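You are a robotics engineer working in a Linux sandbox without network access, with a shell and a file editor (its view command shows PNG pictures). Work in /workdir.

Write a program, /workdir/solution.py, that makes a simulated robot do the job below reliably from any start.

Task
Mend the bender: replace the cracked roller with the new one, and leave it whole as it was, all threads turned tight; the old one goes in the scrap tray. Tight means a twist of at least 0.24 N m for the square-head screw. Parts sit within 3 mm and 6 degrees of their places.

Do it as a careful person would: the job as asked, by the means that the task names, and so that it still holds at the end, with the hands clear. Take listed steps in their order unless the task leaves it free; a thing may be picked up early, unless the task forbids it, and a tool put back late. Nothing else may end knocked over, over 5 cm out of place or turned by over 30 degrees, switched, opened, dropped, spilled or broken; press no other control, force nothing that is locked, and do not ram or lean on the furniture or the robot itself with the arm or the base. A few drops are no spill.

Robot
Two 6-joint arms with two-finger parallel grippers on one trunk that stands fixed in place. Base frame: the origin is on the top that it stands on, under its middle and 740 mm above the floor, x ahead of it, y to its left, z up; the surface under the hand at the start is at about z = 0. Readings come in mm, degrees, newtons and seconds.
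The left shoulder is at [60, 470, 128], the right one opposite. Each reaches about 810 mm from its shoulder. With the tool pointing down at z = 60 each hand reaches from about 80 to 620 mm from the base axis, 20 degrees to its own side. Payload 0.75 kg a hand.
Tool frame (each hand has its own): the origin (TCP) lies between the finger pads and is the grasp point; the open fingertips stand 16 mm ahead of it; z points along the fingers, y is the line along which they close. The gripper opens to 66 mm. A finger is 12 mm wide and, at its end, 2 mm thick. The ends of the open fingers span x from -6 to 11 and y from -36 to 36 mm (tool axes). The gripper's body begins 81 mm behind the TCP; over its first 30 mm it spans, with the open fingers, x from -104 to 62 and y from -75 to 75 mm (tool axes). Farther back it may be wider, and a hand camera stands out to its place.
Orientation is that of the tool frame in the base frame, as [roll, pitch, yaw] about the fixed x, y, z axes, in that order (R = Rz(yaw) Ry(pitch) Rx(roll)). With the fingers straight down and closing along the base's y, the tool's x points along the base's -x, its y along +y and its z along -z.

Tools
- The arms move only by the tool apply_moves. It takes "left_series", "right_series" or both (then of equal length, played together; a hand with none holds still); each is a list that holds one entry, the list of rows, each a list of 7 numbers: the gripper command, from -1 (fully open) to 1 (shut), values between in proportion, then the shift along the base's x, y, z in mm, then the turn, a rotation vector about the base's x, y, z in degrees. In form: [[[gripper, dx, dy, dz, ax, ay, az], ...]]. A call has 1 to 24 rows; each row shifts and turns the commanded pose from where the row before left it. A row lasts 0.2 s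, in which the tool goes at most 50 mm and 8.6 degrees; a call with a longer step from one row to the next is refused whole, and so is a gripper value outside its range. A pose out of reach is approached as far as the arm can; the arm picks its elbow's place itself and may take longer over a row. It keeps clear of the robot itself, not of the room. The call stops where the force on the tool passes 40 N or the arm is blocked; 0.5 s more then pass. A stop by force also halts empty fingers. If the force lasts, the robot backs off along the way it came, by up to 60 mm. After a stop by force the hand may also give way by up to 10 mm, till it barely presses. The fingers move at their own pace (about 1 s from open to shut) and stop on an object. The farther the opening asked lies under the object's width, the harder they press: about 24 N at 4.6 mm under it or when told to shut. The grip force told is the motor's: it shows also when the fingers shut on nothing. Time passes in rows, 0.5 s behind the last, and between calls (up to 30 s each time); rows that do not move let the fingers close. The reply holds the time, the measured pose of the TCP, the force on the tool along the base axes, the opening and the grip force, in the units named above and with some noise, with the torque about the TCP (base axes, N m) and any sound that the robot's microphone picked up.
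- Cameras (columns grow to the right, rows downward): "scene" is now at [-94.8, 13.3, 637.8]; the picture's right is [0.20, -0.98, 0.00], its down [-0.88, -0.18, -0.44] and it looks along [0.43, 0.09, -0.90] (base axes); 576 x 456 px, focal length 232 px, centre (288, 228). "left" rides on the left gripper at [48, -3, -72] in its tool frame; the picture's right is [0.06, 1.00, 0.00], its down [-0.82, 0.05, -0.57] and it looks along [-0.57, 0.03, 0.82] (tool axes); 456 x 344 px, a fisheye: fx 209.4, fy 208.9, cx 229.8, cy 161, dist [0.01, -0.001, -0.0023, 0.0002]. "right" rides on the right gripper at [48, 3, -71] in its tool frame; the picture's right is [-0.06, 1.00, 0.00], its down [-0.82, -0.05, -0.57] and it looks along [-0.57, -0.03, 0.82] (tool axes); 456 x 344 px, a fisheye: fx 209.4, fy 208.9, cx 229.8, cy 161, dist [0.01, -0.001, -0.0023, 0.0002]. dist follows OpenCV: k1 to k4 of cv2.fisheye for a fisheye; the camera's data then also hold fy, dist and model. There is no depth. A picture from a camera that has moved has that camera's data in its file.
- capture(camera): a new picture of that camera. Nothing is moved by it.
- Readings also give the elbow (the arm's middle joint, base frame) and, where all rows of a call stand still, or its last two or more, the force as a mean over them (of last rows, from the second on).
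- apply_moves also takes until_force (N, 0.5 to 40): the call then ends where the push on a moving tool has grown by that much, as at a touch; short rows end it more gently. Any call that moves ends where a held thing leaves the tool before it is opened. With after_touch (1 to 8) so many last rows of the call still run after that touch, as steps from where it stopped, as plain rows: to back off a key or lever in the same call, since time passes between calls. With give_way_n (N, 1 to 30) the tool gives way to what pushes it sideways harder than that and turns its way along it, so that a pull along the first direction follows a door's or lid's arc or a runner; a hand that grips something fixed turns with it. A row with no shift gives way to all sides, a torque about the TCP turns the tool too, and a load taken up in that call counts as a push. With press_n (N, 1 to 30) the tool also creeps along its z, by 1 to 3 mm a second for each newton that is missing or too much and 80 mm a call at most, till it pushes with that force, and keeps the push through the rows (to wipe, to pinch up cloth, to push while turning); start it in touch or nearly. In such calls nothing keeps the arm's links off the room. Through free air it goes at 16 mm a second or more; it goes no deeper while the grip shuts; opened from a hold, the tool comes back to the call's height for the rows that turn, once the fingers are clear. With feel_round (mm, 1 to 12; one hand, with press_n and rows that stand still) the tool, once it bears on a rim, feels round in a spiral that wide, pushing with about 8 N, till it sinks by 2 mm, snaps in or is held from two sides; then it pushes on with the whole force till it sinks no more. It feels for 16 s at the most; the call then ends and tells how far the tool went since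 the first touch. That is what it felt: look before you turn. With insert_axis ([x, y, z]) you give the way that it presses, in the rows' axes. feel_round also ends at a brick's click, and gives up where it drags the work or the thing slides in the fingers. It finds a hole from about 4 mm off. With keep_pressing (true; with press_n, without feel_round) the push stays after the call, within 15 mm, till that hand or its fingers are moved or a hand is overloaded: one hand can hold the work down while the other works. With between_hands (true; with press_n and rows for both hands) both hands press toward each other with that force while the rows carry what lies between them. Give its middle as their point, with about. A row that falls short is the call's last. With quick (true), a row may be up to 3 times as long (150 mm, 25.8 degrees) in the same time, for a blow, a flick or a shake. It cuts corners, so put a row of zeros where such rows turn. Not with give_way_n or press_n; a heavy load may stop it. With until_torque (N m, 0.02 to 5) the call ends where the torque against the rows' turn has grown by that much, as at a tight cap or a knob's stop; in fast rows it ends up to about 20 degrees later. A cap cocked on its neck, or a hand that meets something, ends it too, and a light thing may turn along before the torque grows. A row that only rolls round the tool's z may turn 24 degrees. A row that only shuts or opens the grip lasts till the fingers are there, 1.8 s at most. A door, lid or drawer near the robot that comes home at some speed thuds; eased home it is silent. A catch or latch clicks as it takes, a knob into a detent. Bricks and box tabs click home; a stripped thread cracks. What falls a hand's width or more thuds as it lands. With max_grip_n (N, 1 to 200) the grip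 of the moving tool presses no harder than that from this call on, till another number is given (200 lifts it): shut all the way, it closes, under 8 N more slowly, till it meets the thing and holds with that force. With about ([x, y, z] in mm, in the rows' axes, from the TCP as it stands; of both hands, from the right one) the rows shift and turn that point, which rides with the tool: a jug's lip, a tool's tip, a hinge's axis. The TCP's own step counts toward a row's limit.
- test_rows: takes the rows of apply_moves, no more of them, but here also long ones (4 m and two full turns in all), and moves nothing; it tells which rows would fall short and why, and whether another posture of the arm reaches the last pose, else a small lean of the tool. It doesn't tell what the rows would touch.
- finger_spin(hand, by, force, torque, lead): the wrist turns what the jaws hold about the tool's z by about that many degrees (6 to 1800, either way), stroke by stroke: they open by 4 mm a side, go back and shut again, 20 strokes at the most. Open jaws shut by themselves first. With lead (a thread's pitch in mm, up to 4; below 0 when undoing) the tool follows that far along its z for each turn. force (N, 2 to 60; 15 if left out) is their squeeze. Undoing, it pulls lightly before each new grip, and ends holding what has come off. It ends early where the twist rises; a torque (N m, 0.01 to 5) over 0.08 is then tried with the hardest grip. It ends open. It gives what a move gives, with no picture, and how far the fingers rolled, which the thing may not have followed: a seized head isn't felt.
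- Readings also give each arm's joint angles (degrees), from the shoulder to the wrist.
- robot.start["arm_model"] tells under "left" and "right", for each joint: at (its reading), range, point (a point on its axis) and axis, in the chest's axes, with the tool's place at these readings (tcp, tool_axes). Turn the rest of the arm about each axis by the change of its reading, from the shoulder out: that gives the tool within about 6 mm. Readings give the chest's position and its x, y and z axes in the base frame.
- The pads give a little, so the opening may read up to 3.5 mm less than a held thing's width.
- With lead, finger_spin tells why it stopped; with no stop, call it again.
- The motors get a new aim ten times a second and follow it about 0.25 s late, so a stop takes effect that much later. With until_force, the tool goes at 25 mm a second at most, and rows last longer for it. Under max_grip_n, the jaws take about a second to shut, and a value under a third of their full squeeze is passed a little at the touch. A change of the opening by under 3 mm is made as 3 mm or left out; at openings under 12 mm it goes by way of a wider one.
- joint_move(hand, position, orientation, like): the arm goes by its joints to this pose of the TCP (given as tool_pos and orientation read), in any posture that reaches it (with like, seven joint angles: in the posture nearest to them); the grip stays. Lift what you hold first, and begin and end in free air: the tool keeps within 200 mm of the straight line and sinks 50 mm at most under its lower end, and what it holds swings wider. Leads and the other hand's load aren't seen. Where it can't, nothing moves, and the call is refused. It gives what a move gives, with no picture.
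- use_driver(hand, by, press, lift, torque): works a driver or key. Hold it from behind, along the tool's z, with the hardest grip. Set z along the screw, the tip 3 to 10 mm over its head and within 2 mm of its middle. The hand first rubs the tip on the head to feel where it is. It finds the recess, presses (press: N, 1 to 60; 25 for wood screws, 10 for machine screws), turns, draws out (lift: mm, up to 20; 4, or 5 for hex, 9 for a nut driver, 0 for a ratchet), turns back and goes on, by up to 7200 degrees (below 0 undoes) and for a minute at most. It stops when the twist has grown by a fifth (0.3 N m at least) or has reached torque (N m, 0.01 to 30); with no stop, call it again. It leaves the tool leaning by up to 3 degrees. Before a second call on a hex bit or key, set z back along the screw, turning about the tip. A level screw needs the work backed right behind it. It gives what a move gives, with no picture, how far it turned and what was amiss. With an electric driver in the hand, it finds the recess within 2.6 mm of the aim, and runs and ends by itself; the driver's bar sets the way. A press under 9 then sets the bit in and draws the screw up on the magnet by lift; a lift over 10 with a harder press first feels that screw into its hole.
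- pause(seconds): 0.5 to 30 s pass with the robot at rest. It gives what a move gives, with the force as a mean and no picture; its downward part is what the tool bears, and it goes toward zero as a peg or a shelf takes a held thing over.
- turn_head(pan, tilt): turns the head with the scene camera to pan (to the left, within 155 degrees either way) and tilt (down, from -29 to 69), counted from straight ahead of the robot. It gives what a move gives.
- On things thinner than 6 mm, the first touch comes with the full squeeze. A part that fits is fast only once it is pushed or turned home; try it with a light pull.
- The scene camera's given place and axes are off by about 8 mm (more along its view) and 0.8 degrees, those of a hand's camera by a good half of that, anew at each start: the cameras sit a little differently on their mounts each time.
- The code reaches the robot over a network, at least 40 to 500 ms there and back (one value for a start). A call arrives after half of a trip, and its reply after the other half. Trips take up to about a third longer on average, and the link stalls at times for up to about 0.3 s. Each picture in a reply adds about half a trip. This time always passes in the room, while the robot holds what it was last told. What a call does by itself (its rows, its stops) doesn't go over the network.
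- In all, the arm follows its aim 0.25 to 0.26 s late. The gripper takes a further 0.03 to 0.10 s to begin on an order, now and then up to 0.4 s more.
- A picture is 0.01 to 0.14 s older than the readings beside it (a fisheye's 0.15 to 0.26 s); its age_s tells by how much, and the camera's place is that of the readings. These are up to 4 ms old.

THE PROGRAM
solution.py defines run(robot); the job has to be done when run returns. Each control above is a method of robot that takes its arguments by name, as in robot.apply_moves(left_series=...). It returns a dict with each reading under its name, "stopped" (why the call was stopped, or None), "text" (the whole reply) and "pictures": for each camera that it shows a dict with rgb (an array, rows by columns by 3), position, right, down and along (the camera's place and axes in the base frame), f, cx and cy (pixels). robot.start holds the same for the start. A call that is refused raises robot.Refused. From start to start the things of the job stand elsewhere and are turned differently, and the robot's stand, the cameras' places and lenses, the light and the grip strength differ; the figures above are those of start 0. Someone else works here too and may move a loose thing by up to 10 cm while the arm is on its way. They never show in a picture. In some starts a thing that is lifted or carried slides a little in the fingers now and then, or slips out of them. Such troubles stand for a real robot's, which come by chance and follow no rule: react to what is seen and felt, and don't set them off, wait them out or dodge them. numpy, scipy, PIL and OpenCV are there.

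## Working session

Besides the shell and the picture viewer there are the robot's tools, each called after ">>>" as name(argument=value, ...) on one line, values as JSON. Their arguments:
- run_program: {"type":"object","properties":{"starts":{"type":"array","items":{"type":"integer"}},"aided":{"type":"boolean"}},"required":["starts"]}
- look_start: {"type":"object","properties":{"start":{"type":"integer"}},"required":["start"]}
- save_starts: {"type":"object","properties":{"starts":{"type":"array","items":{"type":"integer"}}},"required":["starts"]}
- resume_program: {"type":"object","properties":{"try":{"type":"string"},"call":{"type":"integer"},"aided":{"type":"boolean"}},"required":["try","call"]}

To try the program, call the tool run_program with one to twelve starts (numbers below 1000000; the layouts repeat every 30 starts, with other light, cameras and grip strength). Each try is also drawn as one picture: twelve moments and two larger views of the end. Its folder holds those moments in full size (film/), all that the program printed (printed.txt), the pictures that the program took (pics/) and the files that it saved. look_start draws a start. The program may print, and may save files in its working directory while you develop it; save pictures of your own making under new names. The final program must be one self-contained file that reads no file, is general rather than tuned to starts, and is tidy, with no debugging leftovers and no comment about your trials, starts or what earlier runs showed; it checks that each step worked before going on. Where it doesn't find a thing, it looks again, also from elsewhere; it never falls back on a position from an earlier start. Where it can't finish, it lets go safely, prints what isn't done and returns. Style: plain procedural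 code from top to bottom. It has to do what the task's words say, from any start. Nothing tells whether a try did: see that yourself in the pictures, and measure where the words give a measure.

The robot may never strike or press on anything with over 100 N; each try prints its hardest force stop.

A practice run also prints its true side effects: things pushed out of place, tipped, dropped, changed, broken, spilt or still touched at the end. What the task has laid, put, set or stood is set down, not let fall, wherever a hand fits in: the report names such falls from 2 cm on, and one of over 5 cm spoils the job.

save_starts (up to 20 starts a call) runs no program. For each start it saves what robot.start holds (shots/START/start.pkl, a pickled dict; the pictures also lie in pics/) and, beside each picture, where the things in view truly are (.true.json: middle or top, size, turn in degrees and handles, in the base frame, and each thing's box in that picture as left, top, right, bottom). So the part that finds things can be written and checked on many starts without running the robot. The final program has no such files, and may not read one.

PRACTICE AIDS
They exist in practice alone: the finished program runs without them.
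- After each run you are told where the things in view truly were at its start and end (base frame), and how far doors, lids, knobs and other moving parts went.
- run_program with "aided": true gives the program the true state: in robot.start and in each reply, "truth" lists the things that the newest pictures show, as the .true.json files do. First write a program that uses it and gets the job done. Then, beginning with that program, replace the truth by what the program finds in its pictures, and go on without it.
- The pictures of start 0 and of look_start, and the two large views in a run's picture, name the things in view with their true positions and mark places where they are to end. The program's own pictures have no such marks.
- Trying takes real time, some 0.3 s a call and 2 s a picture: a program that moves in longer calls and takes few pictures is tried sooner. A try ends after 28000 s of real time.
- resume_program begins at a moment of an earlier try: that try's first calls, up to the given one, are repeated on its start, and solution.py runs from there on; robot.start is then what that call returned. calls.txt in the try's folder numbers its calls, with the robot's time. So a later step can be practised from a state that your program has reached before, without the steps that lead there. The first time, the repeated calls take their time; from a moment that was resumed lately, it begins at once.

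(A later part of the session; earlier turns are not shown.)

>>> run_program(starts=[302,303,304,305,307,308,309,310], aided=true)

```text
start 302: the program ran to its end; ended at 1103 s after 724 calls; force stops 0; side effects: none; picture: runs/066_start302/film.png
truly, at the start (base frame, mm): new roller middle [204.0, -268.0, 11.0], turned 157.0 degrees; bending lever middle [205.0, 50.0, 32.0], turned -90.0 degrees; cover disc middle [205.0, 145.0, 51.0], turned -90.0 degrees; square-head screw middle [205.0, 145.0, 55.0], turned -90.0 degrees; cracked roller middle [205.0, 145.0, 23.0], turned -90.0 degrees; bender scrap top [306.0, 385.0, 4.0], turned -113.0 degrees; scrap tray middle [306.0, 385.0, 18.0], turned -113.0 degrees; reinforcing bar middle [245.0, -774.0, 17.0], turned -90.0 degrees; bar rack middle [245.0, -795.0, 10.0], turned -90.0 degrees; box key middle [194.0, -130.0, 63.0], turned -85.0 degrees; reinforcing bar middle [245.0, -816.0, 17.0], turned -90.0 degrees; key stand middle [194.0, -130.0, 14.0], turned -85.0 degrees
truly, at the end (base frame, mm): new roller middle [205.0, 145.0, 23.0], turned -145.0 degrees; bending lever middle [229.0, 49.0, 32.0], turned -123.0 degrees; cover disc middle [286.0, 124.0, 49.0], turned -130.0 degrees; square-head screw middle [286.0, 125.0, 53.0], turned -52.0 degrees; cracked roller middle [312.0, 384.0, 15.0], turned 76.0 degrees; bender scrap top [306.0, 385.0, 4.0], turned -113.0 degrees; scrap tray middle [306.0, 385.0, 18.0], turned -113.0 degrees; box key middle [194.0, -130.0, 63.0], turned -85.0 degrees; key stand middle [194.0, -130.0, 14.0], turned -85.0 degrees; reinforcing bar middle [245.0, -774.0, 17.0], turned -90.0 degrees
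Setback: the left jaws stand at 0.0 mm instead of 21.7 mm.
Setback: injected.
Setback: injected.
Setback: the left hand's camera does not find the old roller.
Setback: injected.
Setback: injected.
Setback: injected.
Setback: injected.
Setback: the left jaws stand at 0.0 mm instead of 49.8 mm.

start 303: the program ran to its end; ended at 1002 s after 648 calls; force stops 0; side effects: none; picture: runs/066_start303/film.png
truly, at the start (base frame, mm): new roller middle [400.0, -41.0, 11.0], turned 175.0 degrees; bending lever middle [305.0, 0.0, 32.0], turned -90.0 degrees; cover disc middle [305.0, 95.0, 51.0], turned -90.0 degrees; square-head screw middle [305.0, 95.0, 55.0], turned -90.0 degrees; cracked roller middle [305.0, 95.0, 23.0], turned -90.0 degrees; bender scrap top [418.0, 273.0, 4.0], turned -63.0 degrees; box key middle [346.0, -268.0, 63.0], turned -100.0 degrees; scrap tray middle [418.0, 273.0, 18.0], turned -63.0 degrees; key stand middle [346.0, -268.0, 14.0], turned -100.0 degrees; leaflet middle [636.0, 24.0, 133.0], turned -85.0 degrees
truly, at the end (base frame, mm): new roller middle [305.0, 95.0, 23.0], turned -137.0 degrees; bending lever middle [330.0, -2.0, 32.0], turned -121.0 degrees; cover disc middle [379.0, 80.0, 49.0], turned -122.0 degrees; square-head screw middle [378.0, 81.0, 53.0], turned -32.0 degrees; cracked roller middle [418.0, 271.0, 15.0], turned -4.0 degrees; bender scrap top [418.0, 273.0, 4.0], turned -63.0 degrees; box key middle [346.0, -268.0, 63.0], turned -100.0 degrees; key stand middle [346.0, -268.0, 14.0], turned -100.0 degrees; scrap tray middle [418.0, 273.0, 18.0], turned -63.0 degrees
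Setback: injected.
Setback: injected.
Setback: injected.
Setback: injected.
Setback: injected.
Setback: injected.

start 304: the program ran to its end; ended at 902 s after 535 calls; force stops 0; side effects: none; picture: runs/066_start304/film.png
truly, at the start (base frame, mm): new roller middle [436.0, -82.0, 11.0], turned 44.0 degrees; bending lever middle [305.0, -50.0, 32.0], turned -90.0 degrees; cover disc middle [305.0, 45.0, 51.0], turned -90.0 degrees; square-head screw middle [305.0, 45.0, 55.0], turned -90.0 degrees; cracked roller middle [305.0, 45.0, 23.0], turned -90.0 degrees; bender scrap top [271.0, 241.0, 4.0], turned -106.0 degrees; scrap tray middle [271.0, 241.0, 18.0], turned -106.0 degrees; box key middle [311.0, -249.0, 63.0], turned -85.0 degrees; key stand middle [311.0, -249.0, 14.0], turned -85.0 degrees; leaflet middle [625.0, -45.0, 133.0], turned -98.0 degrees
truly, at the end (base frame, mm): new roller middle [305.0, 45.0, 23.0], turned 26.0 degrees; bending lever middle [328.0, -55.0, 32.0], turned -119.0 degrees; cover disc middle [374.0, 30.0, 49.0], turned -118.0 degrees; square-head screw middle [373.0, 30.0, 53.0], turned -27.0 degrees; cracked roller middle [274.0, 255.0, 15.0], turned 129.0 degrees; bender scrap top [271.0, 241.0, 4.0], turned -106.0 degrees; box key middle [311.0, -249.0, 63.0], turned -85.0 degrees; scrap tray middle [271.0, 241.0, 18.0], turned -106.0 degrees; key stand middle [311.0, -249.0, 14.0], turned -85.0 degrees
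Setback: injected.
Setback: the left fingers stand on something.
Setback: injected.
Setback: injected.
Setback: the left jaws stand at 0.0 mm instead of 49.8 mm.
Setback: injected.
Setback: injected.
Setback: injected.
Setback: the left hand's camera does not find the new roller.
Setback: the left hand does not reach [310.  43.  73.].

start 305: the program ran to its end; ended at 1262 s after 760 calls; force stops 0; side effects: none; picture: runs/066_start305/film.png
truly, at the start (base frame, mm): new roller middle [317.0, 40.0, 11.0], turned 141.0 degrees; bending lever middle [205.0, -50.0, 32.0], turned -90.0 degrees; cover disc middle [205.0, 45.0, 51.0], turned -90.0 degrees; square-head screw middle [205.0, 45.0, 55.0], turned -90.0 degrees; cracked roller middle [205.0, 45.0, 23.0], turned -90.0 degrees; bender scrap top [321.0, 252.0, 4.0], turned -96.0 degrees; box key middle [321.0, -145.0, 63.0], turned -101.0 degrees; key stand middle [321.0, -145.0, 14.0], turned -101.0 degrees; leaflet middle [554.0, 18.0, 133.0], turned -95.0 degrees; scrap tray middle [321.0, 252.0, 18.0], turned -96.0 degrees
truly, at the end (base frame, mm): new roller middle [21.0, -73.0, 24.0], turned -79.0 degrees; bending lever middle [227.0, -55.0, 32.0], turned -117.0 degrees; cover disc middle [272.0, 33.0, 49.0], turned -117.0 degrees; square-head screw middle [272.0, 33.0, 53.0], turned -57.0 degrees; cracked roller middle [327.0, 240.0, 15.0], turned 86.0 degrees; bender scrap top [321.0, 252.0, 4.0], turned -96.0 degrees; box key middle [321.0, -145.0, 63.0], turned -101.0 degrees; key stand middle [321.0, -145.0, 14.0], turned -101.0 degrees; scrap tray middle [321.0, 252.0, 18.0], turned -96.0 degrees
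Setback: injected.
Setback: injected.
Setback: the left jaws stand at 0.0 mm instead of 49.8 mm.
Setback: injected.
Setback: injected.
Setback: injected.
Setback: injected.
Setback: it found no way there; nothing moved.
Setback: it found no way there; nothing moved.
Setback: it found no way there; nothing moved.
Setback: it found no way there; nothing moved.
Setback: it found no way there; nothing moved.
Setback: it found no way there; nothing moved.
Setback: it found no way there; nothing moved.
Setback: it found no way there; nothing moved.
Setback: it found no way there; nothing moved.
STUCK

start 307: the program ran to its end; ended at 944 s after 657 calls; force stops 0; side effects: none; picture: runs/066_start307/film.png
truly, at the start (base frame, mm): new roller middle [134.0, -153.0, 11.0], turned -30.0 degrees; bending lever middle [255.0, -100.0, 32.0], turned -90.0 degrees; cover disc middle [255.0, -5.0, 51.0], turned -90.0 degrees; square-head screw middle [255.0, -5.0, 55.0], turned -90.0 degrees; cracked roller middle [255.0, -5.0, 23.0], turned -90.0 degrees; bender scrap top [243.0, 267.0, 4.0], turned -75.0 degrees; box key middle [275.0, -282.0, 63.0], turned -119.0 degrees; leaflet middle [519.0, 47.0, 133.0], turned -97.0 degrees; key stand middle [275.0, -282.0, 14.0], turned -119.0 degrees; scrap tray middle [243.0, 267.0, 18.0], turned -75.0 degrees
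truly, at the end (base frame, mm): new roller middle [255.0, -5.0, 23.0], turned -75.0 degrees; bending lever middle [278.0, -103.0, 32.0], turned -124.0 degrees; cover disc middle [328.0, -22.0, 49.0], turned -124.0 degrees; square-head screw middle [328.0, -21.0, 53.0], turned -34.0 degrees; cracked roller middle [252.0, 263.0, 15.0], turned -106.0 degrees; bender scrap top [242.0, 271.0, 4.0], turned -76.0 degrees; box key middle [275.0, -282.0, 63.0], turned -119.0 degrees; key stand middle [275.0, -282.0, 14.0], turned -119.0 degrees; scrap tray middle [242.0, 271.0, 18.0], turned -76.0 degrees
Setback: injected.
Setback: injected.
Setback: injected.
Setback: the left hand's camera does not find the old roller.
Setback: injected.
Setback: injected.
Setback: injected.

start 308: the program ran to its end; ended at 1236 s after 715 calls; force stops 0; side effects: none; picture: runs/066_start308/film.png
truly, at the start (base frame, mm): new roller middle [55.0, -95.0, 11.0], turned -7.0 degrees; bending lever middle [255.0, -100.0, 32.0], turned -90.0 degrees; cover disc middle [255.0, -5.0, 51.0], turned -90.0 degrees; square-head screw middle [255.0, -5.0, 55.0], turned -90.0 degrees; cracked roller middle [255.0, -5.0, 23.0], turned -90.0 degrees; bender scrap top [245.0, 243.0, 4.0], turned -74.0 degrees; box key middle [403.0, -321.0, 63.0], turned -58.0 degrees; scrap tray middle [245.0, 243.0, 18.0], turned -74.0 degrees; leaflet middle [502.0, 13.0, 133.0], turned -104.0 degrees; key stand middle [403.0, -321.0, 14.0], turned -58.0 degrees
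truly, at the end (base frame, mm): new roller middle [238.0, -96.0, 36.0], turned 178.0 degrees; bending lever middle [278.0, -103.0, 32.0], turned -119.0 degrees; cover disc middle [324.0, -19.0, 49.0], turned -122.0 degrees; square-head screw middle [324.0, -19.0, 53.0], turned -29.0 degrees; cracked roller middle [254.0, 236.0, 15.0], turned -90.0 degrees; bender scrap top [245.0, 243.0, 4.0], turned -74.0 degrees; box key middle [403.0, -321.0, 63.0], turned -58.0 degrees; scrap tray middle [245.0, 243.0, 18.0], turned -74.0 degrees; leaflet middle [502.0, 13.0, 133.0], turned -104.0 degrees; key stand middle [403.0, -321.0, 14.0], turned -58.0 degrees
Setback: injected.
Setback: injected.
Setback: injected.
Setback: the right hand met something on its way.
Setback: injected.
Setback: the right fingers stand on something.
Setback: the right fingers stand on something.
Setback: the right fingers stand on something.
Setback: the right fingers stand on something.
Setback: the right fingers stand on something.
Setback: the right fingers stand on something.
Setback: the right fingers stand on something.
STUCK

start 309: the program ran to its end; ended at 603 s after 459 calls; force stops 0; side effects: none; picture: runs/066_start309/film.png
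truly, at the start (base frame, mm): new roller middle [135.0, -165.0, 11.0], turned 180.0 degrees; bending lever middle [305.0, -50.0, 32.0], turned -90.0 degrees; cover disc middle [305.0, 45.0, 51.0], turned -90.0 degrees; square-head screw middle [305.0, 45.0, 55.0], turned -90.0 degrees; cracked roller middle [305.0, 45.0, 23.0], turned -90.0 degrees; bender scrap top [306.0, 317.0, 4.0], turned -82.0 degrees; scrap tray middle [306.0, 317.0, 18.0], turned -82.0 degrees; leaflet middle [608.0, -157.0, 133.0], turned -102.0 degrees; box key middle [290.0, -339.0, 63.0], turned -79.0 degrees; key stand middle [290.0, -339.0, 14.0], turned -79.0 degrees
truly, at the end (base frame, mm): new roller middle [132.0, -166.0, 11.0], turned -178.0 degrees; bending lever middle [327.0, -54.0, 32.0], turned -118.0 degrees; cover disc middle [372.0, 31.0, 49.0], turned -117.0 degrees; square-head screw middle [372.0, 31.0, 53.0], turned -27.0 degrees; cracked roller middle [262.0, -102.0, 23.0], turned 106.0 degrees; bender scrap top [306.0, 317.0, 4.0], turned -82.0 degrees; box key middle [290.0, -339.0, 63.0], turned -79.0 degrees; scrap tray middle [306.0, 317.0, 18.0], turned -82.0 degrees; key stand middle [290.0, -339.0, 14.0], turned -79.0 degrees; leaflet middle [608.0, -157.0, 133.0], turned -102.0 degrees
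Setback: injected.
Setback: injected.
Setback: injected.
Setback: the right jaws stand at 0.0 mm instead of 21.8 mm.
Setback: the right fingers stand on something.
Setback: the right fingers stand on something.
Setback: the right fingers stand on something.
Setback: the right fingers stand on something.
Setback: the right fingers stand on something.
Setback: the right fingers stand on something.
Setback: the right fingers stand on something.
Setback: the right fingers stand on something.
STUCK

start 310: the program ran to its end; ended at 1321 s after 782 calls; force stops 0; side effects: none; picture: runs/066_start310/film.png
truly, at the start (base frame, mm): new roller middle [175.0, -208.0, 11.0], turned 84.0 degrees; bending lever middle [255.0, -50.0, 32.0], turned -90.0 degrees; cover disc middle [255.0, 45.0, 51.0], turned -90.0 degrees; square-head screw middle [255.0, 45.0, 55.0], turned -90.0 degrees; cracked roller middle [255.0, 45.0, 23.0], turned -90.0 degrees; bender scrap top [345.0, 264.0, 4.0], turned -55.0 degrees; box key middle [405.0, -187.0, 63.0], turned -81.0 degrees; key stand middle [405.0, -187.0, 14.0], turned -81.0 degrees; scrap tray middle [345.0, 264.0, 18.0], turned -55.0 degrees; leaflet middle [600.0, 52.0, 133.0], turned -88.0 degrees
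truly, at the end (base frame, mm): new roller middle [175.0, -208.0, 11.0], turned 84.0 degrees; bending lever middle [285.0, -60.0, 32.0], turned -110.0 degrees; cover disc middle [317.0, 27.0, 49.0], turned -110.0 degrees; square-head screw middle [318.0, 28.0, 53.0], turned -20.0 degrees; cracked roller middle [278.0, 70.0, 37.0], turned -174.0 degrees; bender scrap top [345.0, 264.0, 4.0], turned -55.0 degrees; scrap tray middle [345.0, 264.0, 18.0], turned -55.0 degrees; box key middle [405.0, -187.0, 63.0], turned -81.0 degrees; key stand middle [405.0, -187.0, 14.0], turned -81.0 degrees; leaflet middle [600.0, 52.0, 133.0], turned -88.0 degrees
Setback: injected.
Setback: injected.
Setback: the right jaws stand at 0.0 mm instead of 49.8 mm.
Setback: injected.
Setback: no grip is found on the old roller.
Setback: no grip is found on the old roller.
Setback: no grip is found on the old roller.
Setback: no grip is found on the old roller.
Setback: no grip is found on the old roller.
Setback: no grip is found on the old roller.
Setback: no grip is found on the old roller.
Setback: no grip is found on the old roller.
Setback: no grip is found on the old roller.
STUCK
```

```bash
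cd /workdir; for s in 302 303 304 305 307 308 309 310; do echo == $s; grep "LIES\|PINCHED" runs/066_start$s/log.txt | cut -c1-100; done; for s in 305 308 309 310; do echo == $s; cat runs/066_start$s/log.txt | tac | sed '/LIES/q' | tac | grep " see \|TROUBLE\|STOP\|TEXT\|PINCH\|gain\|TAKEN\|down" | grep -v " 0\.[12][0-9] 0\.[0-9][0-9] err\|-1.00 0\.[1-4]" | head -16 | cut -c1-230; done; grep "TROUBLE the right hand met" -B6 runs/066_start308/log.txt | cut -c1-250;  grep "TROUBLE the left hand does not reach" -B6 runs/066_start304/log.txt | cut -c1-250
```

```text
== 302
#145 231s LIES old post [215.0, 105.0, 37.0] yaw -172.0 tilt 90
#165 261s PINCHED old [left [217.7 107.8  64.1] z[-0.1  0.1] h-170 F[0. 1. 0.] M0.00 w21.8]
#230 364s LIES old post [242.0, 170.0, 37.0] yaw 101.0 tilt 90
#252 393s PINCHED old [left [246.6 173.8  63.9] z[-0.1  0.1] h100 F[ 2. -4.  1.] M-0.03 w21.8]
#329 516s LIES old post [245.0, 191.0, 23.0] yaw 177.0 tilt 0
#397 602s LIES new edge [123.0, 78.0, 18.0] yaw -87.0 tilt 18
#428 639s LIES new stop [205.0, 180.0, 36.0] yaw -81.0 tilt 90
#487 732s PINCHED new [left [209.6 184.2  66. ] z[-0.1 -0. ] h100 F[-0.  0.  1.] M0.02 w21.8]
#556 837s LIES new post [180.0, 191.0, 37.0] yaw 40.0 tilt 140
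== 303
#129 216s LIES old edge [221.0, 21.0, 18.0] yaw -134.0 tilt 17
#158 253s LIES old stop [303.0, 153.0, 36.0] yaw 129.0 tilt 90
#189 303s PINCHED old [left [305.5 155.4  65.3] z[-0.   0.2] h130 F[ 1. -1.  1.] M0.01 w21.8]
#256 406s LIES old post [273.0, 106.0, 37.0] yaw 109.0 tilt 90
#279 436s PINCHED old [left [275.  107.4  64.6] z[-0.2  0.1] h110 F[-0. -2.  0.] M-0.01 w21.8]
#386 589s LIES new rest [251.0, 61.0, 23.0] yaw 12.0 tilt 180
#415 628s LIES new post [333.0, 94.0, 38.0] yaw 54.0 tilt 123
#511 782s LIES new post [263.0, 106.0, 37.0] yaw -72.0 tilt 90
#569 878s PINCHED new [left [266.7 108.6  65.1] z[-0.1 -0.2] h105 F[-1. -1. -0.] M0.01 w21.8]
== 304
#133 251s LIES old rest [280.0, -41.0, 34.0] yaw 140.0 tilt 33
#195 358s LIES old tray [394.0, 203.0, 11.0] yaw 5.0 tilt 180
#226 405s LIES old edge [224.0, 8.0, 18.0] yaw 110.0 tilt 162
#322 545s LIES new edge [229.0, 33.0, 19.0] yaw -35.0 tilt 21
#353 590s LIES new stop [340.0, 88.0, 23.0] yaw -107.0 tilt 180
#388 649s LIES new post [276.0, 86.0, 36.0] yaw -22.0 tilt 42
== 305
#144 246s LIES old post [212.0, -8.0, 23.0] yaw 124.0 tilt 180
#201 336s LIES old rest [160.0, -34.0, 36.0] yaw 18.0 tilt 90
#348 576s LIES old post [230.0, 107.0, 23.0] yaw -164.0 tilt 0
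#449 727s LIES new tray [277.0, 158.0, 24.0] yaw 148.0 tilt 90
#508 831s PINCHED new [left [275.5 164.4  53.6] z[-0.1  0.2] h-30 F[ 0. -2. -0.] M0.00 w21.9]
#578 961s LIES new stop [193.0, 80.0, 36.0] yaw -98.0 tilt 90
#636 1063s PINCHED new [left [195.7  82.7  64.5] z[-0.1  0. ] h80 F[ 2. -4.  1.] M-0.01 w21.9]
#705 1182s LIES new rest [21.0, -73.0, 24.0] yaw -79.0 tilt 90
== 307
#126 198s LIES old stop [265.0, 147.0, 25.0] yaw 105.0 tilt 90
#190 289s LIES old post [284.0, -8.0, 38.0] yaw -135.0 tilt 53
#255 386s LIES old post [242.0, -32.0, 38.0] yaw 173.0 tilt 50
#368 516s LIES new post [294.0, -14.0, 38.0] yaw -134.0 tilt 120
#389 545s PINCHED new [right [301.  -10.5  69.6] z[-0.   0.6] h-105 F[1. 4. 3.] M-0.01 w25.3]
#461 659s LIES new post [245.0, -33.0, 38.0] yaw 166.0 tilt 52
#555 794s LIES new tray [170.0, 212.0, 25.0] yaw 103.0 tilt 90
== 308
#127 231s LIES old tray [175.0, 175.0, 25.0] yaw -73.0 tilt 90
#182 320s LIES old stop [222.0, 52.0, 43.0] yaw -42.0 tilt 0
#211 363s LIES old edge [178.0, 2.0, 19.0] yaw -61.0 tilt 21
#298 491s LIES new rest [238.0, -95.0, 37.0] yaw 178.0 tilt 90
== 309
#129 203s LIES old post [320.0, 71.0, 38.0] yaw -133.0 tilt 53
#189 283s LIES old rest [172.0, -133.0, 11.0] yaw 88.0 tilt 180
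#217 314s LIES old rest [263.0, -96.0, 39.0] yaw 98.0 tilt 123
== 310
#132 218s LIES old stop [222.0, 107.0, 43.0] yaw -115.0 tilt 0
#160 254s LIES old post [276.0, 11.0, 38.0] yaw -176.0 tilt 129
#262 423s LIES old post [278.0, 70.0, 37.0] yaw -174.0 tilt 90
== 305
#705 1182s TROUBLE injected ['bounded:165', 'faulty:160']
#748 1254s gain 0.7052003 [ 25. -72.  40.]
#751 1260s TEXT left hand out of reach, approached as far as the arm can: row 14 (row 14: the arm would meet the robot's body; short by 35.0 mm and 7.0 degrees)
#751 1260s TROUBLE it found no way there; nothing moved ['bounded:165', 'faulty:137', 'fit_new_roller:624', 'go_over_roller:469', 'travel:222', 'follow:136', 'play:111', 'get_in_step:123', 'g:19', 'call:67', '_answer:53']
#751 1260s TROUBLE it found no way there; nothing moved ['bounded:165', 'faulty:137', 'fit_new_roller:624', 'go_over_roller:462', 'search_table:81', 'table_views:64', 'park:15', 'travel:218', 'get_in_step:123', 'g:19', 'call:67', 
#751 1260s TROUBLE it found no way there; nothing moved ['bounded:165', 'faulty:137', 'fit_new_roller:624', 'go_over_roller:462', 'search_table:81', 'table_views:64', 'park:15', 'travel:218', 'get_in_step:123', 'g:19', 'call:67', 
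#751 1260s TROUBLE it found no way there; nothing moved ['bounded:165', 'faulty:137', 'fit_new_roller:624', 'go_over_roller:462', 'search_table:81', 'table_views:64', 'park:15', 'travel:218', 'get_in_step:123', 'g:19', 'call:67', 
#751 1260s TROUBLE it found no way there; nothing moved ['bounded:165', 'faulty:137', 'fit_new_roller:624', 'go_over_roller:462', 'search_table:81', 'table_views:64', 'park:15', 'travel:218', 'get_in_step:123', 'g:19', 'call:67', 
#751 1260s TROUBLE it found no way there; nothing moved ['bounded:165', 'faulty:137', 'fit_new_roller:624', 'go_over_roller:462', 'search_table:81', 'table_views:64', 'park:15', 'travel:218', 'get_in_step:123', 'g:19', 'call:67', 
#751 1260s TROUBLE it found no way there; nothing moved ['bounded:165', 'faulty:137', 'fit_new_roller:624', 'go_over_roller:462', 'search_table:81', 'table_views:64', 'park:15', 'travel:218', 'get_in_step:123', 'g:19', 'call:67', 
#751 1260s TROUBLE it found no way there; nothing moved ['bounded:165', 'faulty:137', 'fit_new_roller:624', 'go_over_roller:462', 'search_table:81', 'table_views:64', 'park:15', 'travel:218', 'get_in_step:123', 'g:19', 'call:67', 
#751 1260s TROUBLE it found no way there; nothing moved ['bounded:165', 'faulty:137', 'fit_new_roller:624', 'go_over_roller:462', 'search_table:81', 'table_views:64', 'park:15', 'travel:218', 'get_in_step:123', 'g:19', 'call:67', 
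== 308
#298 491s TROUBLE injected ['bounded:165', 'faulty:160']
#341 566s gain 0.7403961 [244. -96.  40.]
#347 575s  see new [ -20.7 -102.1   33.6] 0.35 0.29 err [ -3.6 -11.6   7.6] tilt 2.4/90
#347 575s  see new [ -20.7 -102.1   33.6] 0.35 0.29 err [ -3.6 -11.6   7.6] tilt 2.4/90
#347 575s  see new [   1.7 -103.5   37. ] 0.60 165.00 err [  8.1 -10.6   0. ] tilt 90.0/90
#353 584s  see new [ -21.1 -105.8   50. ] 0.39 0.36 err [ -3.9 -15.7  24. ] tilt 1.0/90
#353 584s  see new [ -21.1 -105.8   50. ] 0.39 0.36 err [ -3.9 -15.7  24. ] tilt 1.0/90
#353 584s  see new [   1.7 -103.6   37. ] 0.57 170.00 err [  7.9 -11.6   0. ] tilt 90.0/90
#356 593s TROUBLE the right fingers stand on something ['bounded:165', 'faulty:140', 'go_over_roller:474', 'pull_clear:454', 'shut_on_roller:505', 'come_down:29']
#401 671s gain 0.73111975 [247. -99.  40.]
#407 681s  see new [ -21.1 -102.1   33.5] 0.39 0.30 err [ -3.2 -11.9   8.4] tilt 1.2/90
#407 681s  see new [ -21.1 -102.1   33.5] 0.39 0.30 err [ -3.2 -11.9   8.4] tilt 1.2/90
#407 681s  see new [   0.1 -104.3   37. ] 0.61 165.00 err [  7.5 -11.3   1. ] tilt 90.0/90
#413 690s  see new [ -20.  -103.7   39.2] 0.38 0.34 err [ -1.8 -13.7  14.2] tilt 0.8/90
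#413 690s  see new [ -20.  -103.7   39.2] 0.38 0.34 err [ -1.8 -13.7  14.2] tilt 0.8/90
#413 690s  see new [   1.3 -103.5   37. ] 0.58 170.00 err [  8.5 -11.5   1. ] tilt 90.0/90
== 309
#217 314s TROUBLE injected ['bounded:165', 'faulty:160']
#231 328s  see old [ -42.7 -141.6   23.7] 0.47 0.32 err [-0.7 -0.9 -4.3] tilt 1.5/123
#231 328s  see old [ -33.7 -139.8   31.7] -1.00 0.60 err [-1.  -0.5 -1.7] tilt 59.7/123
#231 328s  see old [ -42.7 -141.6   23.7] 0.47 0.32 err [-0.7 -0.9 -4.3] tilt 1.5/123
#231 328s  see old [ -60.2 -145.1   37. ] 0.59 10.00 err [-7.3 -2.5 -2. ] tilt 90.0/123
#237 336s  see old [ -43.2 -143.7   29.5] 0.41 0.36 err [-1.3 -2.7  1.5] tilt 0.8/123
#237 336s  see old [ -33.3 -140.2   33.7] -1.00 0.60 err [-0.4 -1.2  0.6] tilt 58.0/123
#237 336s  see old [ -43.2 -143.7   29.5] 0.41 0.36 err [-1.3 -2.7  1.5] tilt 0.8/123
#237 336s  see old [ -57.  -145.6   37. ] 0.60 10.00 err [-4.2 -3.  -2. ] tilt 90.0/123
#241 345s TROUBLE the right jaws stand at 0.0 mm instead of 21.8 mm ['bounded:165', 'faulty:137', 'scrap_old_roller:575', 'go_over_roller:474', 'pull_clear:454', 'shut_on_roller:506', 'check_grip:13']
#257 363s  see old [ -43.  -147.    10.7] 0.93 0.70 err [-0.2 -0.2 -1.3] tilt 2.0/180
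#262 370s  see old [ -41.5 -148.2    8.4] 0.94 0.78 err [ 1.1 -1.5 -3.7] tilt 2.8/180
#265 373s  see old [ -42.3 -148.5   10.1] 0.84 0.63 err [ 0.6 -1.7 -1.9] tilt 1.4/180
#268 378s TROUBLE the right fingers stand on something ['bounded:165', 'faulty:137', 'scrap_old_roller:576', 'take_roller:512', 'shut_on_roller:505', 'come_down:29']
#283 394s  see old [ -42.6 -147.3   10.8] 0.94 0.72 err [ 0.1 -0.5 -1.2] tilt 1.9/180
#288 401s  see old [ -41.9 -148.     9.1] 0.93 0.82 err [ 0.7 -1.2 -3. ] tilt 2.2/180
== 310
#262 423s TROUBLE injected ['bounded:165', 'faulty:160']
#276 439s  see old [24.5 12.4 37. ] 0.83 95.00 err [ 0.6 -1.6  0. ] tilt 90.0/90
#282 448s  see old [21.4 14.2 37. ] 0.90 95.00 err [-2.5  0.2  0. ] tilt 90.0/90
#287 457s  see old [23.5 12.4 37. ] 0.81 95.00 err [-0.3 -1.7  0. ] tilt 90.0/90
#292 466s  see old [21.4 14.2 37. ] 0.90 95.00 err [-2.5  0.2  0. ] tilt 90.0/90
#297 474s  see old [23.5 12.4 37. ] 0.81 95.00 err [-0.3 -1.7  0. ] tilt 90.0/90
#301 481s  see old [21.4 14.2 37. ] 0.89 95.00 err [-2.5  0.2  0. ] tilt 90.0/90
#306 490s  see old [23.5 12.4 37. ] 0.81 95.00 err [-0.3 -1.7  0. ] tilt 90.0/90
#310 498s  see old [21.4 14.2 37. ] 0.90 95.00 err [-2.5  0.2  0. ] tilt 90.0/90
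#315 506s  see old [23.5 12.4 37. ] 0.82 95.00 err [-0.3 -1.7  0. ] tilt 90.0/90
#319 514s  see old [21.4 14.2 37. ] 0.90 95.00 err [-2.5  0.2  0. ] tilt 90.0/90
#319 514s TROUBLE no grip is found on the old roller ['bounded:165', 'faulty:137', 'scrap_old_roller:575', 'go_over_roller:484']
#332 531s  see old [24.5 12.4 37. ] 0.84 95.00 err [ 0.6 -1.6  0. ] tilt 90.0/90
#338 540s  see old [21.4 14.2 37. ] 0.89 95.00 err [-2.5  0.2  0. ] tilt 90.0/90
#343 549s  see old [23.5 12.4 37. ] 0.81 95.00 err [-0.3 -1.7  0. ] tilt 90.0/90
#348 558s  see old [21.4 14.2 37. ] 0.89 95.00 err [-2.5  0.2  0. ] tilt 90.0/90
#251 414s spot key [ 404.5 -319.6    0. ] 120.0
#252 414s spot new [ 62. -96.   0.] 0.0
#253 414s spot old [253. 228.   0.] 0.0
#259 426s  see new [-199.5  -88.5   -4.5] 0.80 0.87 err [ 0.5  1.6 -4.5] tilt 0.7/0
#263 432s  see new [-295.4  -83.6   -6. ] 0.68 0.88 err [-3.5  0.3 -6. ] tilt 1.0/0
#266 437s TEXT right hand out of reach, approached as far as the arm can: row 6 (row 6: the arm would meet the robot's body; short by 5.0 mm and 6.0 degrees)
#267 438s TROUBLE the right hand met something on its way ['bounded:165', 'faulty:140', 'go_over_roller:469', 'travel:223']
#458 767s  see new [-25.8  36.7  19.7] 0.80 0.62 err [ 2.6 -3.1 -5.4] tilt 6.9/42
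#461 771s  see new [-27.6  37.8  25.7] 0.74 0.70 err [ 2.4 -2.6  0.7] tilt 5.9/42
#467 781s  see new [-27.4  37.6  20.8] 0.54 0.44 err [ 2.6 -2.9 -5.2] tilt 5.9/43
#472 793s  see new [ 2.9  1.8 57.3] 0.50 0.53 err [-2.   1.7 -2.9] tilt 11.0/40
#476 799s  see new [ 5.5 -2.9 59.6] 0.52 0.83 err [0.1 0.7 1.4] tilt 27.2/29
#476 799s hover [ 5.6 -2.7  4.6] [-19.  -19.5  -0.2]
#476 799s TROUBLE the left hand does not reach [310.  43.  73.] ['bounded:165', 'faulty:137', 'fit_new_roller:633', 'lower_over_post:597', 'line_up:51', 'settle:169', 'way_through:145']
```

```bash
cd /workdir && ls && cat solution.py && wc -l src/*.py src_v7/*.py dev/final_v7.py && cmp dev/final_v7.py runs/064_start2021/solution.py && echo same; ls runs | tail -20
```

```text
dev
grips.txt
pics
runs
shots
solution.py
src
src_v1
src_v2
src_v3
src_v4
src_v5
src_v6
src_v7
start0
exec(open('/workdir/dev/drive.py').read())
def run(robot):
    drop_about(robot,'old',3); drop_about(robot,'new',3)
    try: drive(robot,until=5)
    except SystemError: print('STUCK')
    80 src/a_geom.py
   229 src/b_arm.py
   232 src/c_see.py
   173 src/d_find.py
    93 src/e_room.py
   181 src/f_look.py
   683 src/g_job.py
    80 src_v7/a_geom.py
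   228 src_v7/b_arm.py
   231 src_v7/c_see.py
   159 src_v7/d_find.py
    89 src_v7/e_room.py
   161 src_v7/f_look.py
   636 src_v7/g_job.py
  1559 dev/final_v7.py
  4814 total
same
064_start2026
064_start2027
064_start2028
064_start2029
065_start300
065_start301
065_start302
065_start303
065_start304
065_start305
065_start306
065_start307
066_start302
066_start303
066_start304
066_start305
066_start307
066_start308
066_start309
066_start310
```

```bash
cd /workdir && cat src/a_geom.py src/b_arm.py
```

```text
"""Mend the bench bar bender: change its cracked roller for the new one.

The fingers undo the square-head screw. The lever is lifted off, with the disc and the screw riding on its
eye, and laid aside on its rest. The cracked roller goes in the scrap tray and the new one on the post.
Then the lever is put back, and the screw is run in and twisted tight. The head's camera finds the things;
the hands' cameras measure them, and the arms' own errors, against the bender's plate.
"""
from contextlib import suppress
from types import SimpleNamespace

import cv2
import numpy as np
from scipy.ndimage import gaussian_filter1d, map_coordinates, maximum_filter1d
from scipy.spatial.transform import Rotation

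UP = np.array([0.0, 0.0, 1.0])


class Trouble(Exception):
    """A step did not go as it should."""


# ---------------------------------------------------------------- geometry

def frame(position=(0, 0, 0), turn=(0, 0, 0)):
    """A 4 x 4 pose from a position and a rotation vector in degrees."""
    pose = np.eye(4)
    pose[:3, :3] = Rotation.from_rotvec(np.array(turn, float), degrees=True).as_matrix()
    pose[:3, 3] = position
    return pose


def turn_between(start, end):
    """The rotation vector (degrees, outer axes) that takes one pose's axes to the other's."""
    return Rotation.from_matrix(end[:3, :3] @ start[:3, :3].T).as_rotvec(degrees=True)


def moved(pose, shift=(0, 0, 0), turn=(0, 0, 0)):
    """The pose shifted, and turned about its own origin, in the outer axes."""
    result = frame(pose[:3, 3] + shift, turn)
    result[:3, :3] = result[:3, :3] @ pose[:3, :3]
    return result


def lifted(pose, height):
    return moved(pose, height * UP)


def carry(pose, points):
    """Points given in a pose's axes, in the outer axes."""
    return np.asarray(points, float) @ pose[:3, :3].T + pose[:3, 3]


def pointing_down(position, heading):
    """A tool pose with the fingers down; the hand camera is on the side of the heading."""
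    return frame(position, (0, 0, heading)) @ frame(turn=(180, 0, 0))


def heading_of(pose):
    return np.degrees(np.arctan2(pose[1, 0], pose[0, 0]))


def level_gap(one, other):
    return np.linalg.norm((one - other)[:2, 3])


def wrap(angle, period=360.0):
    return (angle + period / 2) % period - period / 2


def unit(vectors):
    return vectors / (np.linalg.norm(vectors, axis=-1, keepdims=True) + 1e-12)


def outward(angles):
    """Level unit vectors at these angles (degrees)."""
    angles = np.radians(angles)
    return np.stack([np.cos(angles), np.sin(angles), np.zeros_like(angles)], -1)


# ---------------------------------------------------------------- arms

JOINTS = [0, 1, 3, 4, 5, 6]
PLAY = np.array([0.15, 1.05, 0.3, 0.15, 0.2, 0.2])      # degrees that friction holds each joint back
DROOP = np.array([0, 0.15, 0.04, 0, 0, 0])              # a joint's sag per mm that one degree lowers the tool
RUN_UP = np.array([0.7, 1.0, 1.0, 1.0, 1.0, 1.0])       # degrees over which a joint's friction is taken up
OPENING = 66.0
TIP = 16.0                                              # fingertips ahead of the TCP
CRUISE = 155.0                                          # height at which the empty hand clears everything


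def make_arm(robot, name):
    start = robot.start
    model = start["arm_model"][name]
    chest = np.array(start["chest position"])
    home = frame(chest + model["tcp"])
    home[:3, :3] = Rotation.from_matrix(np.array(model["tool_axes"]).T).as_matrix()
    arm = SimpleNamespace(
        robot=robot, name=name, home=home, at=np.array(model["at"])[JOINTS],
        points=np.array(model["point"])[JOINTS] + chest, axes=unit(np.array(model["axis"])[JOINTS]),
        limits=np.array(model["range"])[JOINTS], grip=-1.0,
        offset=np.zeros(6),     # true joint angles less the read ones
        sag=np.zeros(6),        # what the read joint angles have beyond the foreseen ones
        sense=np.zeros(6),      # the way that each joint last ran, from -1 to 1
        taught=False,           # whether the offsets have been measured
        in_step=False,          # whether the commanded pose is known exactly
        load=0.0,               # the weight in the jaws
        span=0.0,               # how wide a held roller is between them
        held=None)              # the pose of the thing in the jaws, in the tool's axes
    take_readings(arm, start)
    arm.command = arm.read
    arm.mount = np.linalg.inv(arm.read) @ camera_pose(start["pictures"][name])
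    return arm


def forward(arm, joints):
    """The tool pose at these joint angles, and its Jacobian (mm and degrees per degree)."""
    pose, axes, points = np.eye(4), [], []
    turns = Rotation.from_rotvec(arm.axes * (joints - arm.at)[:, None], degrees=True).as_matrix()
    for turn, axis, point in zip(turns, arm.axes, arm.points):
        axes.append(pose[:3, :3] @ axis)
        points.append(carry(pose, point))
        link = np.eye(4)
        link[:3, :3], link[:3, 3] = turn, point - turn @ point
        pose = pose @ link
    pose = pose @ arm.home
    return pose, np.vstack([np.radians(np.cross(axes, pose[:3, 3] - points)).T, np.transpose(axes)])


def inverse(arm, pose, guess):
    """The joint angles for a tool pose, nearest to the guess; None if it is out of reach."""
    joints = np.array(guess, float)
    for _ in range(40):
        now, jacobian = forward(arm, joints)
        miss = np.r_[pose[:3, 3] - now[:3, 3], turn_between(now, pose)]
        if np.abs(miss).max() < 1e-3:
            return joints
        step = np.linalg.solve(jacobian.T @ jacobian + 1e-5 * np.eye(6), jacobian.T @ miss)
        joints += step * min(1.0, 20.0 / np.abs(step).max())
    return None


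def posture(arm, pose, bend=26):
    """Joint angles for a tool pose that keep well off the joints' ends and a straight wrist; None if there are none."""
    joints = inverse(arm, pose, (60, 25, 80, 0, 75, 0))
    if joints is None:
        return None
    joints[5] = wrap(joints[5])
    room = np.minimum(joints - arm.limits[:, 0], arm.limits[:, 1] - joints)
    return joints if (room > (8, 6, bend, 90, 8, 3)).all() and joints[4] > 20 else None


def take_readings(arm, reply):
    arm.read = frame(reply[arm.name + "_tool_pos"])
    arm.read[:3, :3] = Rotation.from_euler("xyz", reply[arm.name + "_orientation"], degrees=True).as_matrix()
    rounded = np.array(reply[arm.name + "_joint angles"])[JOINTS]
    exact = inverse(arm, arm.read, rounded)
    arm.joints = rounded if exact is None else exact
    arm.width = reply[arm.name + "_gripper_width"]
    arm.force = np.array(reply.get(arm.name + "_mean force", reply[arm.name + "_ft_force"]))
    arm.torque = np.array(reply[arm.name + "_ft_torque"])
    return reply


def tool_pose(arm):
    """Where the tool truly is, as far as the camera has taught the joints' offsets."""
    return forward(arm, arm.joints + arm.offset)[0]


def steps_between(start, end, stride):
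    """Poses along the straight way, each a row apart."""
    shift, turn = end[:3, 3] - start[:3, 3], turn_between(start, end)
    count = int(max(1, np.ceil(np.linalg.norm(shift) / stride), np.ceil(np.linalg.norm(turn) / 8.0)))
    return [moved(start, shift * k / count, turn * k / count) for k in range(1, count + 1)]


def play(arm, poses, then_grip=None, **options):
    """Take the commanded pose through these poses; returns why it was stopped, or None."""
    steps = [(arm.grip, pose) for pose in poses] + ([] if then_grip is None else [(then_grip, poses[-1])])
    for first in range(0, len(steps), 24):
        rows = []
        for arm.grip, pose in steps[first:first + 24]:
            rows.append(np.r_[arm.grip, pose[:3, 3] - arm.command[:3, 3], turn_between(arm.command, pose)].tolist())
            arm.command = pose
        reply = take_readings(arm, arm.robot.apply_moves(**{arm.name + "_series": [rows]}, **options))
        astray = np.linalg.norm((arm.read - arm.command)[:3, 3]) > 70 or np.linalg.norm(turn_between(arm.read, arm.command)) > 12
        stopped = reply["stopped"]
        if stopped or astray or "out of reach" in reply["text"]:
            arm.command, arm.sense, arm.in_step = arm.read, np.zeros(6), False
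            if not stopped:
                get_in_step(arm)
            return stopped or "it fell short"
    return None


def rest(arm, seconds=0.5):
    take_readings(arm, arm.robot.pause(seconds=seconds))


def get_in_step(arm):
    """Tell the arm its commanded pose outright, so that later rows count from a known one."""
    angles = Rotation.from_matrix(arm.command[:3, :3]).as_euler("xyz", degrees=True)
    take_readings(arm, arm.robot.joint_move(hand=arm.name, position=arm.command[:3, 3].tolist(), orientation=angles.tolist(),
                                            like=np.insert(arm.joints, 2, 0.0).tolist()))
    arm.in_step = True


def follow(arm, way, **options):
    """Take the arm through these true joint angles, leading each joint by its sag and its friction."""
    poses, last = [arm.command], arm.joints + arm.offset
    for joints in way:
        arm.sense = np.clip(arm.sense + (joints - last) / 0.3, -1, 1)
        lead = DROOP * (1 + arm.load / 12) * forward(arm, joints)[1][2] + PLAY * arm.sense - arm.sag
        poses += steps_between(poses[-1], forward(arm, joints - arm.offset + lead)[0], 48.0)
        last = joints
    return play(arm, poses[1:], **options)


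def way_through(arm, poses):
    """The true joint angles along a row of tool poses."""
    way = [arm.joints + arm.offset]
    for pose in poses:
        way.append(inverse(arm, pose, way[-1]))
        if way[-1] is None:
            raise Trouble(f"the {arm.name} hand does not reach {pose[:3, 3].round()}")
    return way[1:]


def go(arm, pose, stride=20.0, **options):
    """Move the tool in a straight line."""
    return follow(arm, way_through(arm, steps_between(tool_pose(arm), pose, stride)), **options)


def set_jaws(arm, width):
    """Ease the joints where they stand, then open or shut the jaws."""
    arm.sense = np.zeros(6)
    return follow(arm, [arm.joints + arm.offset], then_grip=float(np.clip(1 - 2 * width / OPENING, -1, 1)))


def roll(arm, angle, rise=0.0, pace=20.0, **options):
    """Turn the tool about its own axis, anticlockwise as seen from behind, and draw it back by rise."""
    count = int(np.ceil(abs(angle) / pace))
    return play(arm, [arm.command @ frame((0, 0, -rise * k / count), (0, 0, -angle * k / count))
                      for k in range(1, count + 1)], **options)


def settle(arm, pose, gain=0.5):
    """Come to a pose from just above it, with every joint's friction taken up the way down."""
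    joints = way_through(arm, steps_between(tool_pose(arm), pose, 60.0))[-1]
    sense = np.where(np.linalg.solve(forward(arm, joints)[1], [0, 0, -1, 0, 0, 0]) < -0.005, -1, 1)
    run_up = [joints - sense * RUN_UP * part for part in (1, 1, 0.66, 0.33, 0, 0)]
    approach = way_through(arm, steps_between(tool_pose(arm), forward(arm, run_up[0])[0], 20.0))
    stopped = follow(arm, approach + run_up)
    if not stopped:
        arm.sag = np.clip(arm.sag + gain * (arm.joints + arm.offset - joints), -0.8, 0.8)
    note_settle(arm, arm.joints + arm.offset - joints, sense, pose)
    return stopped


def settle_within(arm, pose, tolerance, tries=6):
    """Settle again and again till the tool stands that near to the pose, seen from above."""
    for _ in range(tries):
        settle(arm, pose)
        if level_gap(tool_pose(arm), pose) < tolerance:
            return True
    return False


def sweep(arm, start, end, places):
    """Poses at these places that turn from the start's axes to the end's, the way the wrist can."""
    first, last = inverse(arm, start, arm.joints + arm.offset), posture(arm, end, 10)
    if first is None or last is None:
        raise Trouble(f"the {arm.name} hand does not reach {end[:3, 3].round()}")
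    poses = np.array([forward(arm, first + (last - first) * part)[0] for part in np.linspace(0, 1, len(places))])
    poses[:, :3, 3] = places
    return poses


def within_reach(arm, pose):
    """The pose, drawn toward the shoulder as far as the arm needs."""
    inward = unit((arm.points[1] - pose[:3, 3]) * (1, 1, 0))
    for back in range(0, 160, 5):
        if posture(arm, moved(pose, back * inward)) is not None:
            return moved(pose, back * inward)
    return pose


def overhead(arm, pose):
    """A pose above all the things on the table, as nearly over this one as the arm reaches."""
    return within_reach(arm, lifted(pose, max(0.0, CRUISE - pose[2, 3])))


def travel(arm, pose):
    """Take the empty hand to a pose: up, across and down."""
    start, end = overhead(arm, tool_pose(arm)), overhead(arm, pose)
    stopped = go(arm, start, 25.0) if tool_pose(arm)[2, 3] < CRUISE - 10 else None
    if not arm.in_step:
        get_in_step(arm)
    turn = np.abs(sweep_turn(arm, start, end))
    count = 2 + int(max(level_gap(start, end) / 35, turn / 7.5))
    across = list(sweep(arm, start, end, np.linspace(start[:3, 3], end[:3, 3], count)))
    if stopped or follow(arm, way_through(arm, across[1:] + steps_between(end, pose, 20.0))):
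        raise Trouble(f"the {arm.name} hand met something on its way")


def sweep_turn(arm, start, end):
    """By how many degrees the hand's heading changes in a sweep."""
    headings = [heading_of(pose) for pose in sweep(arm, start, end, np.zeros((5, 3)))]
    return wrap(np.diff(headings)).sum()
```

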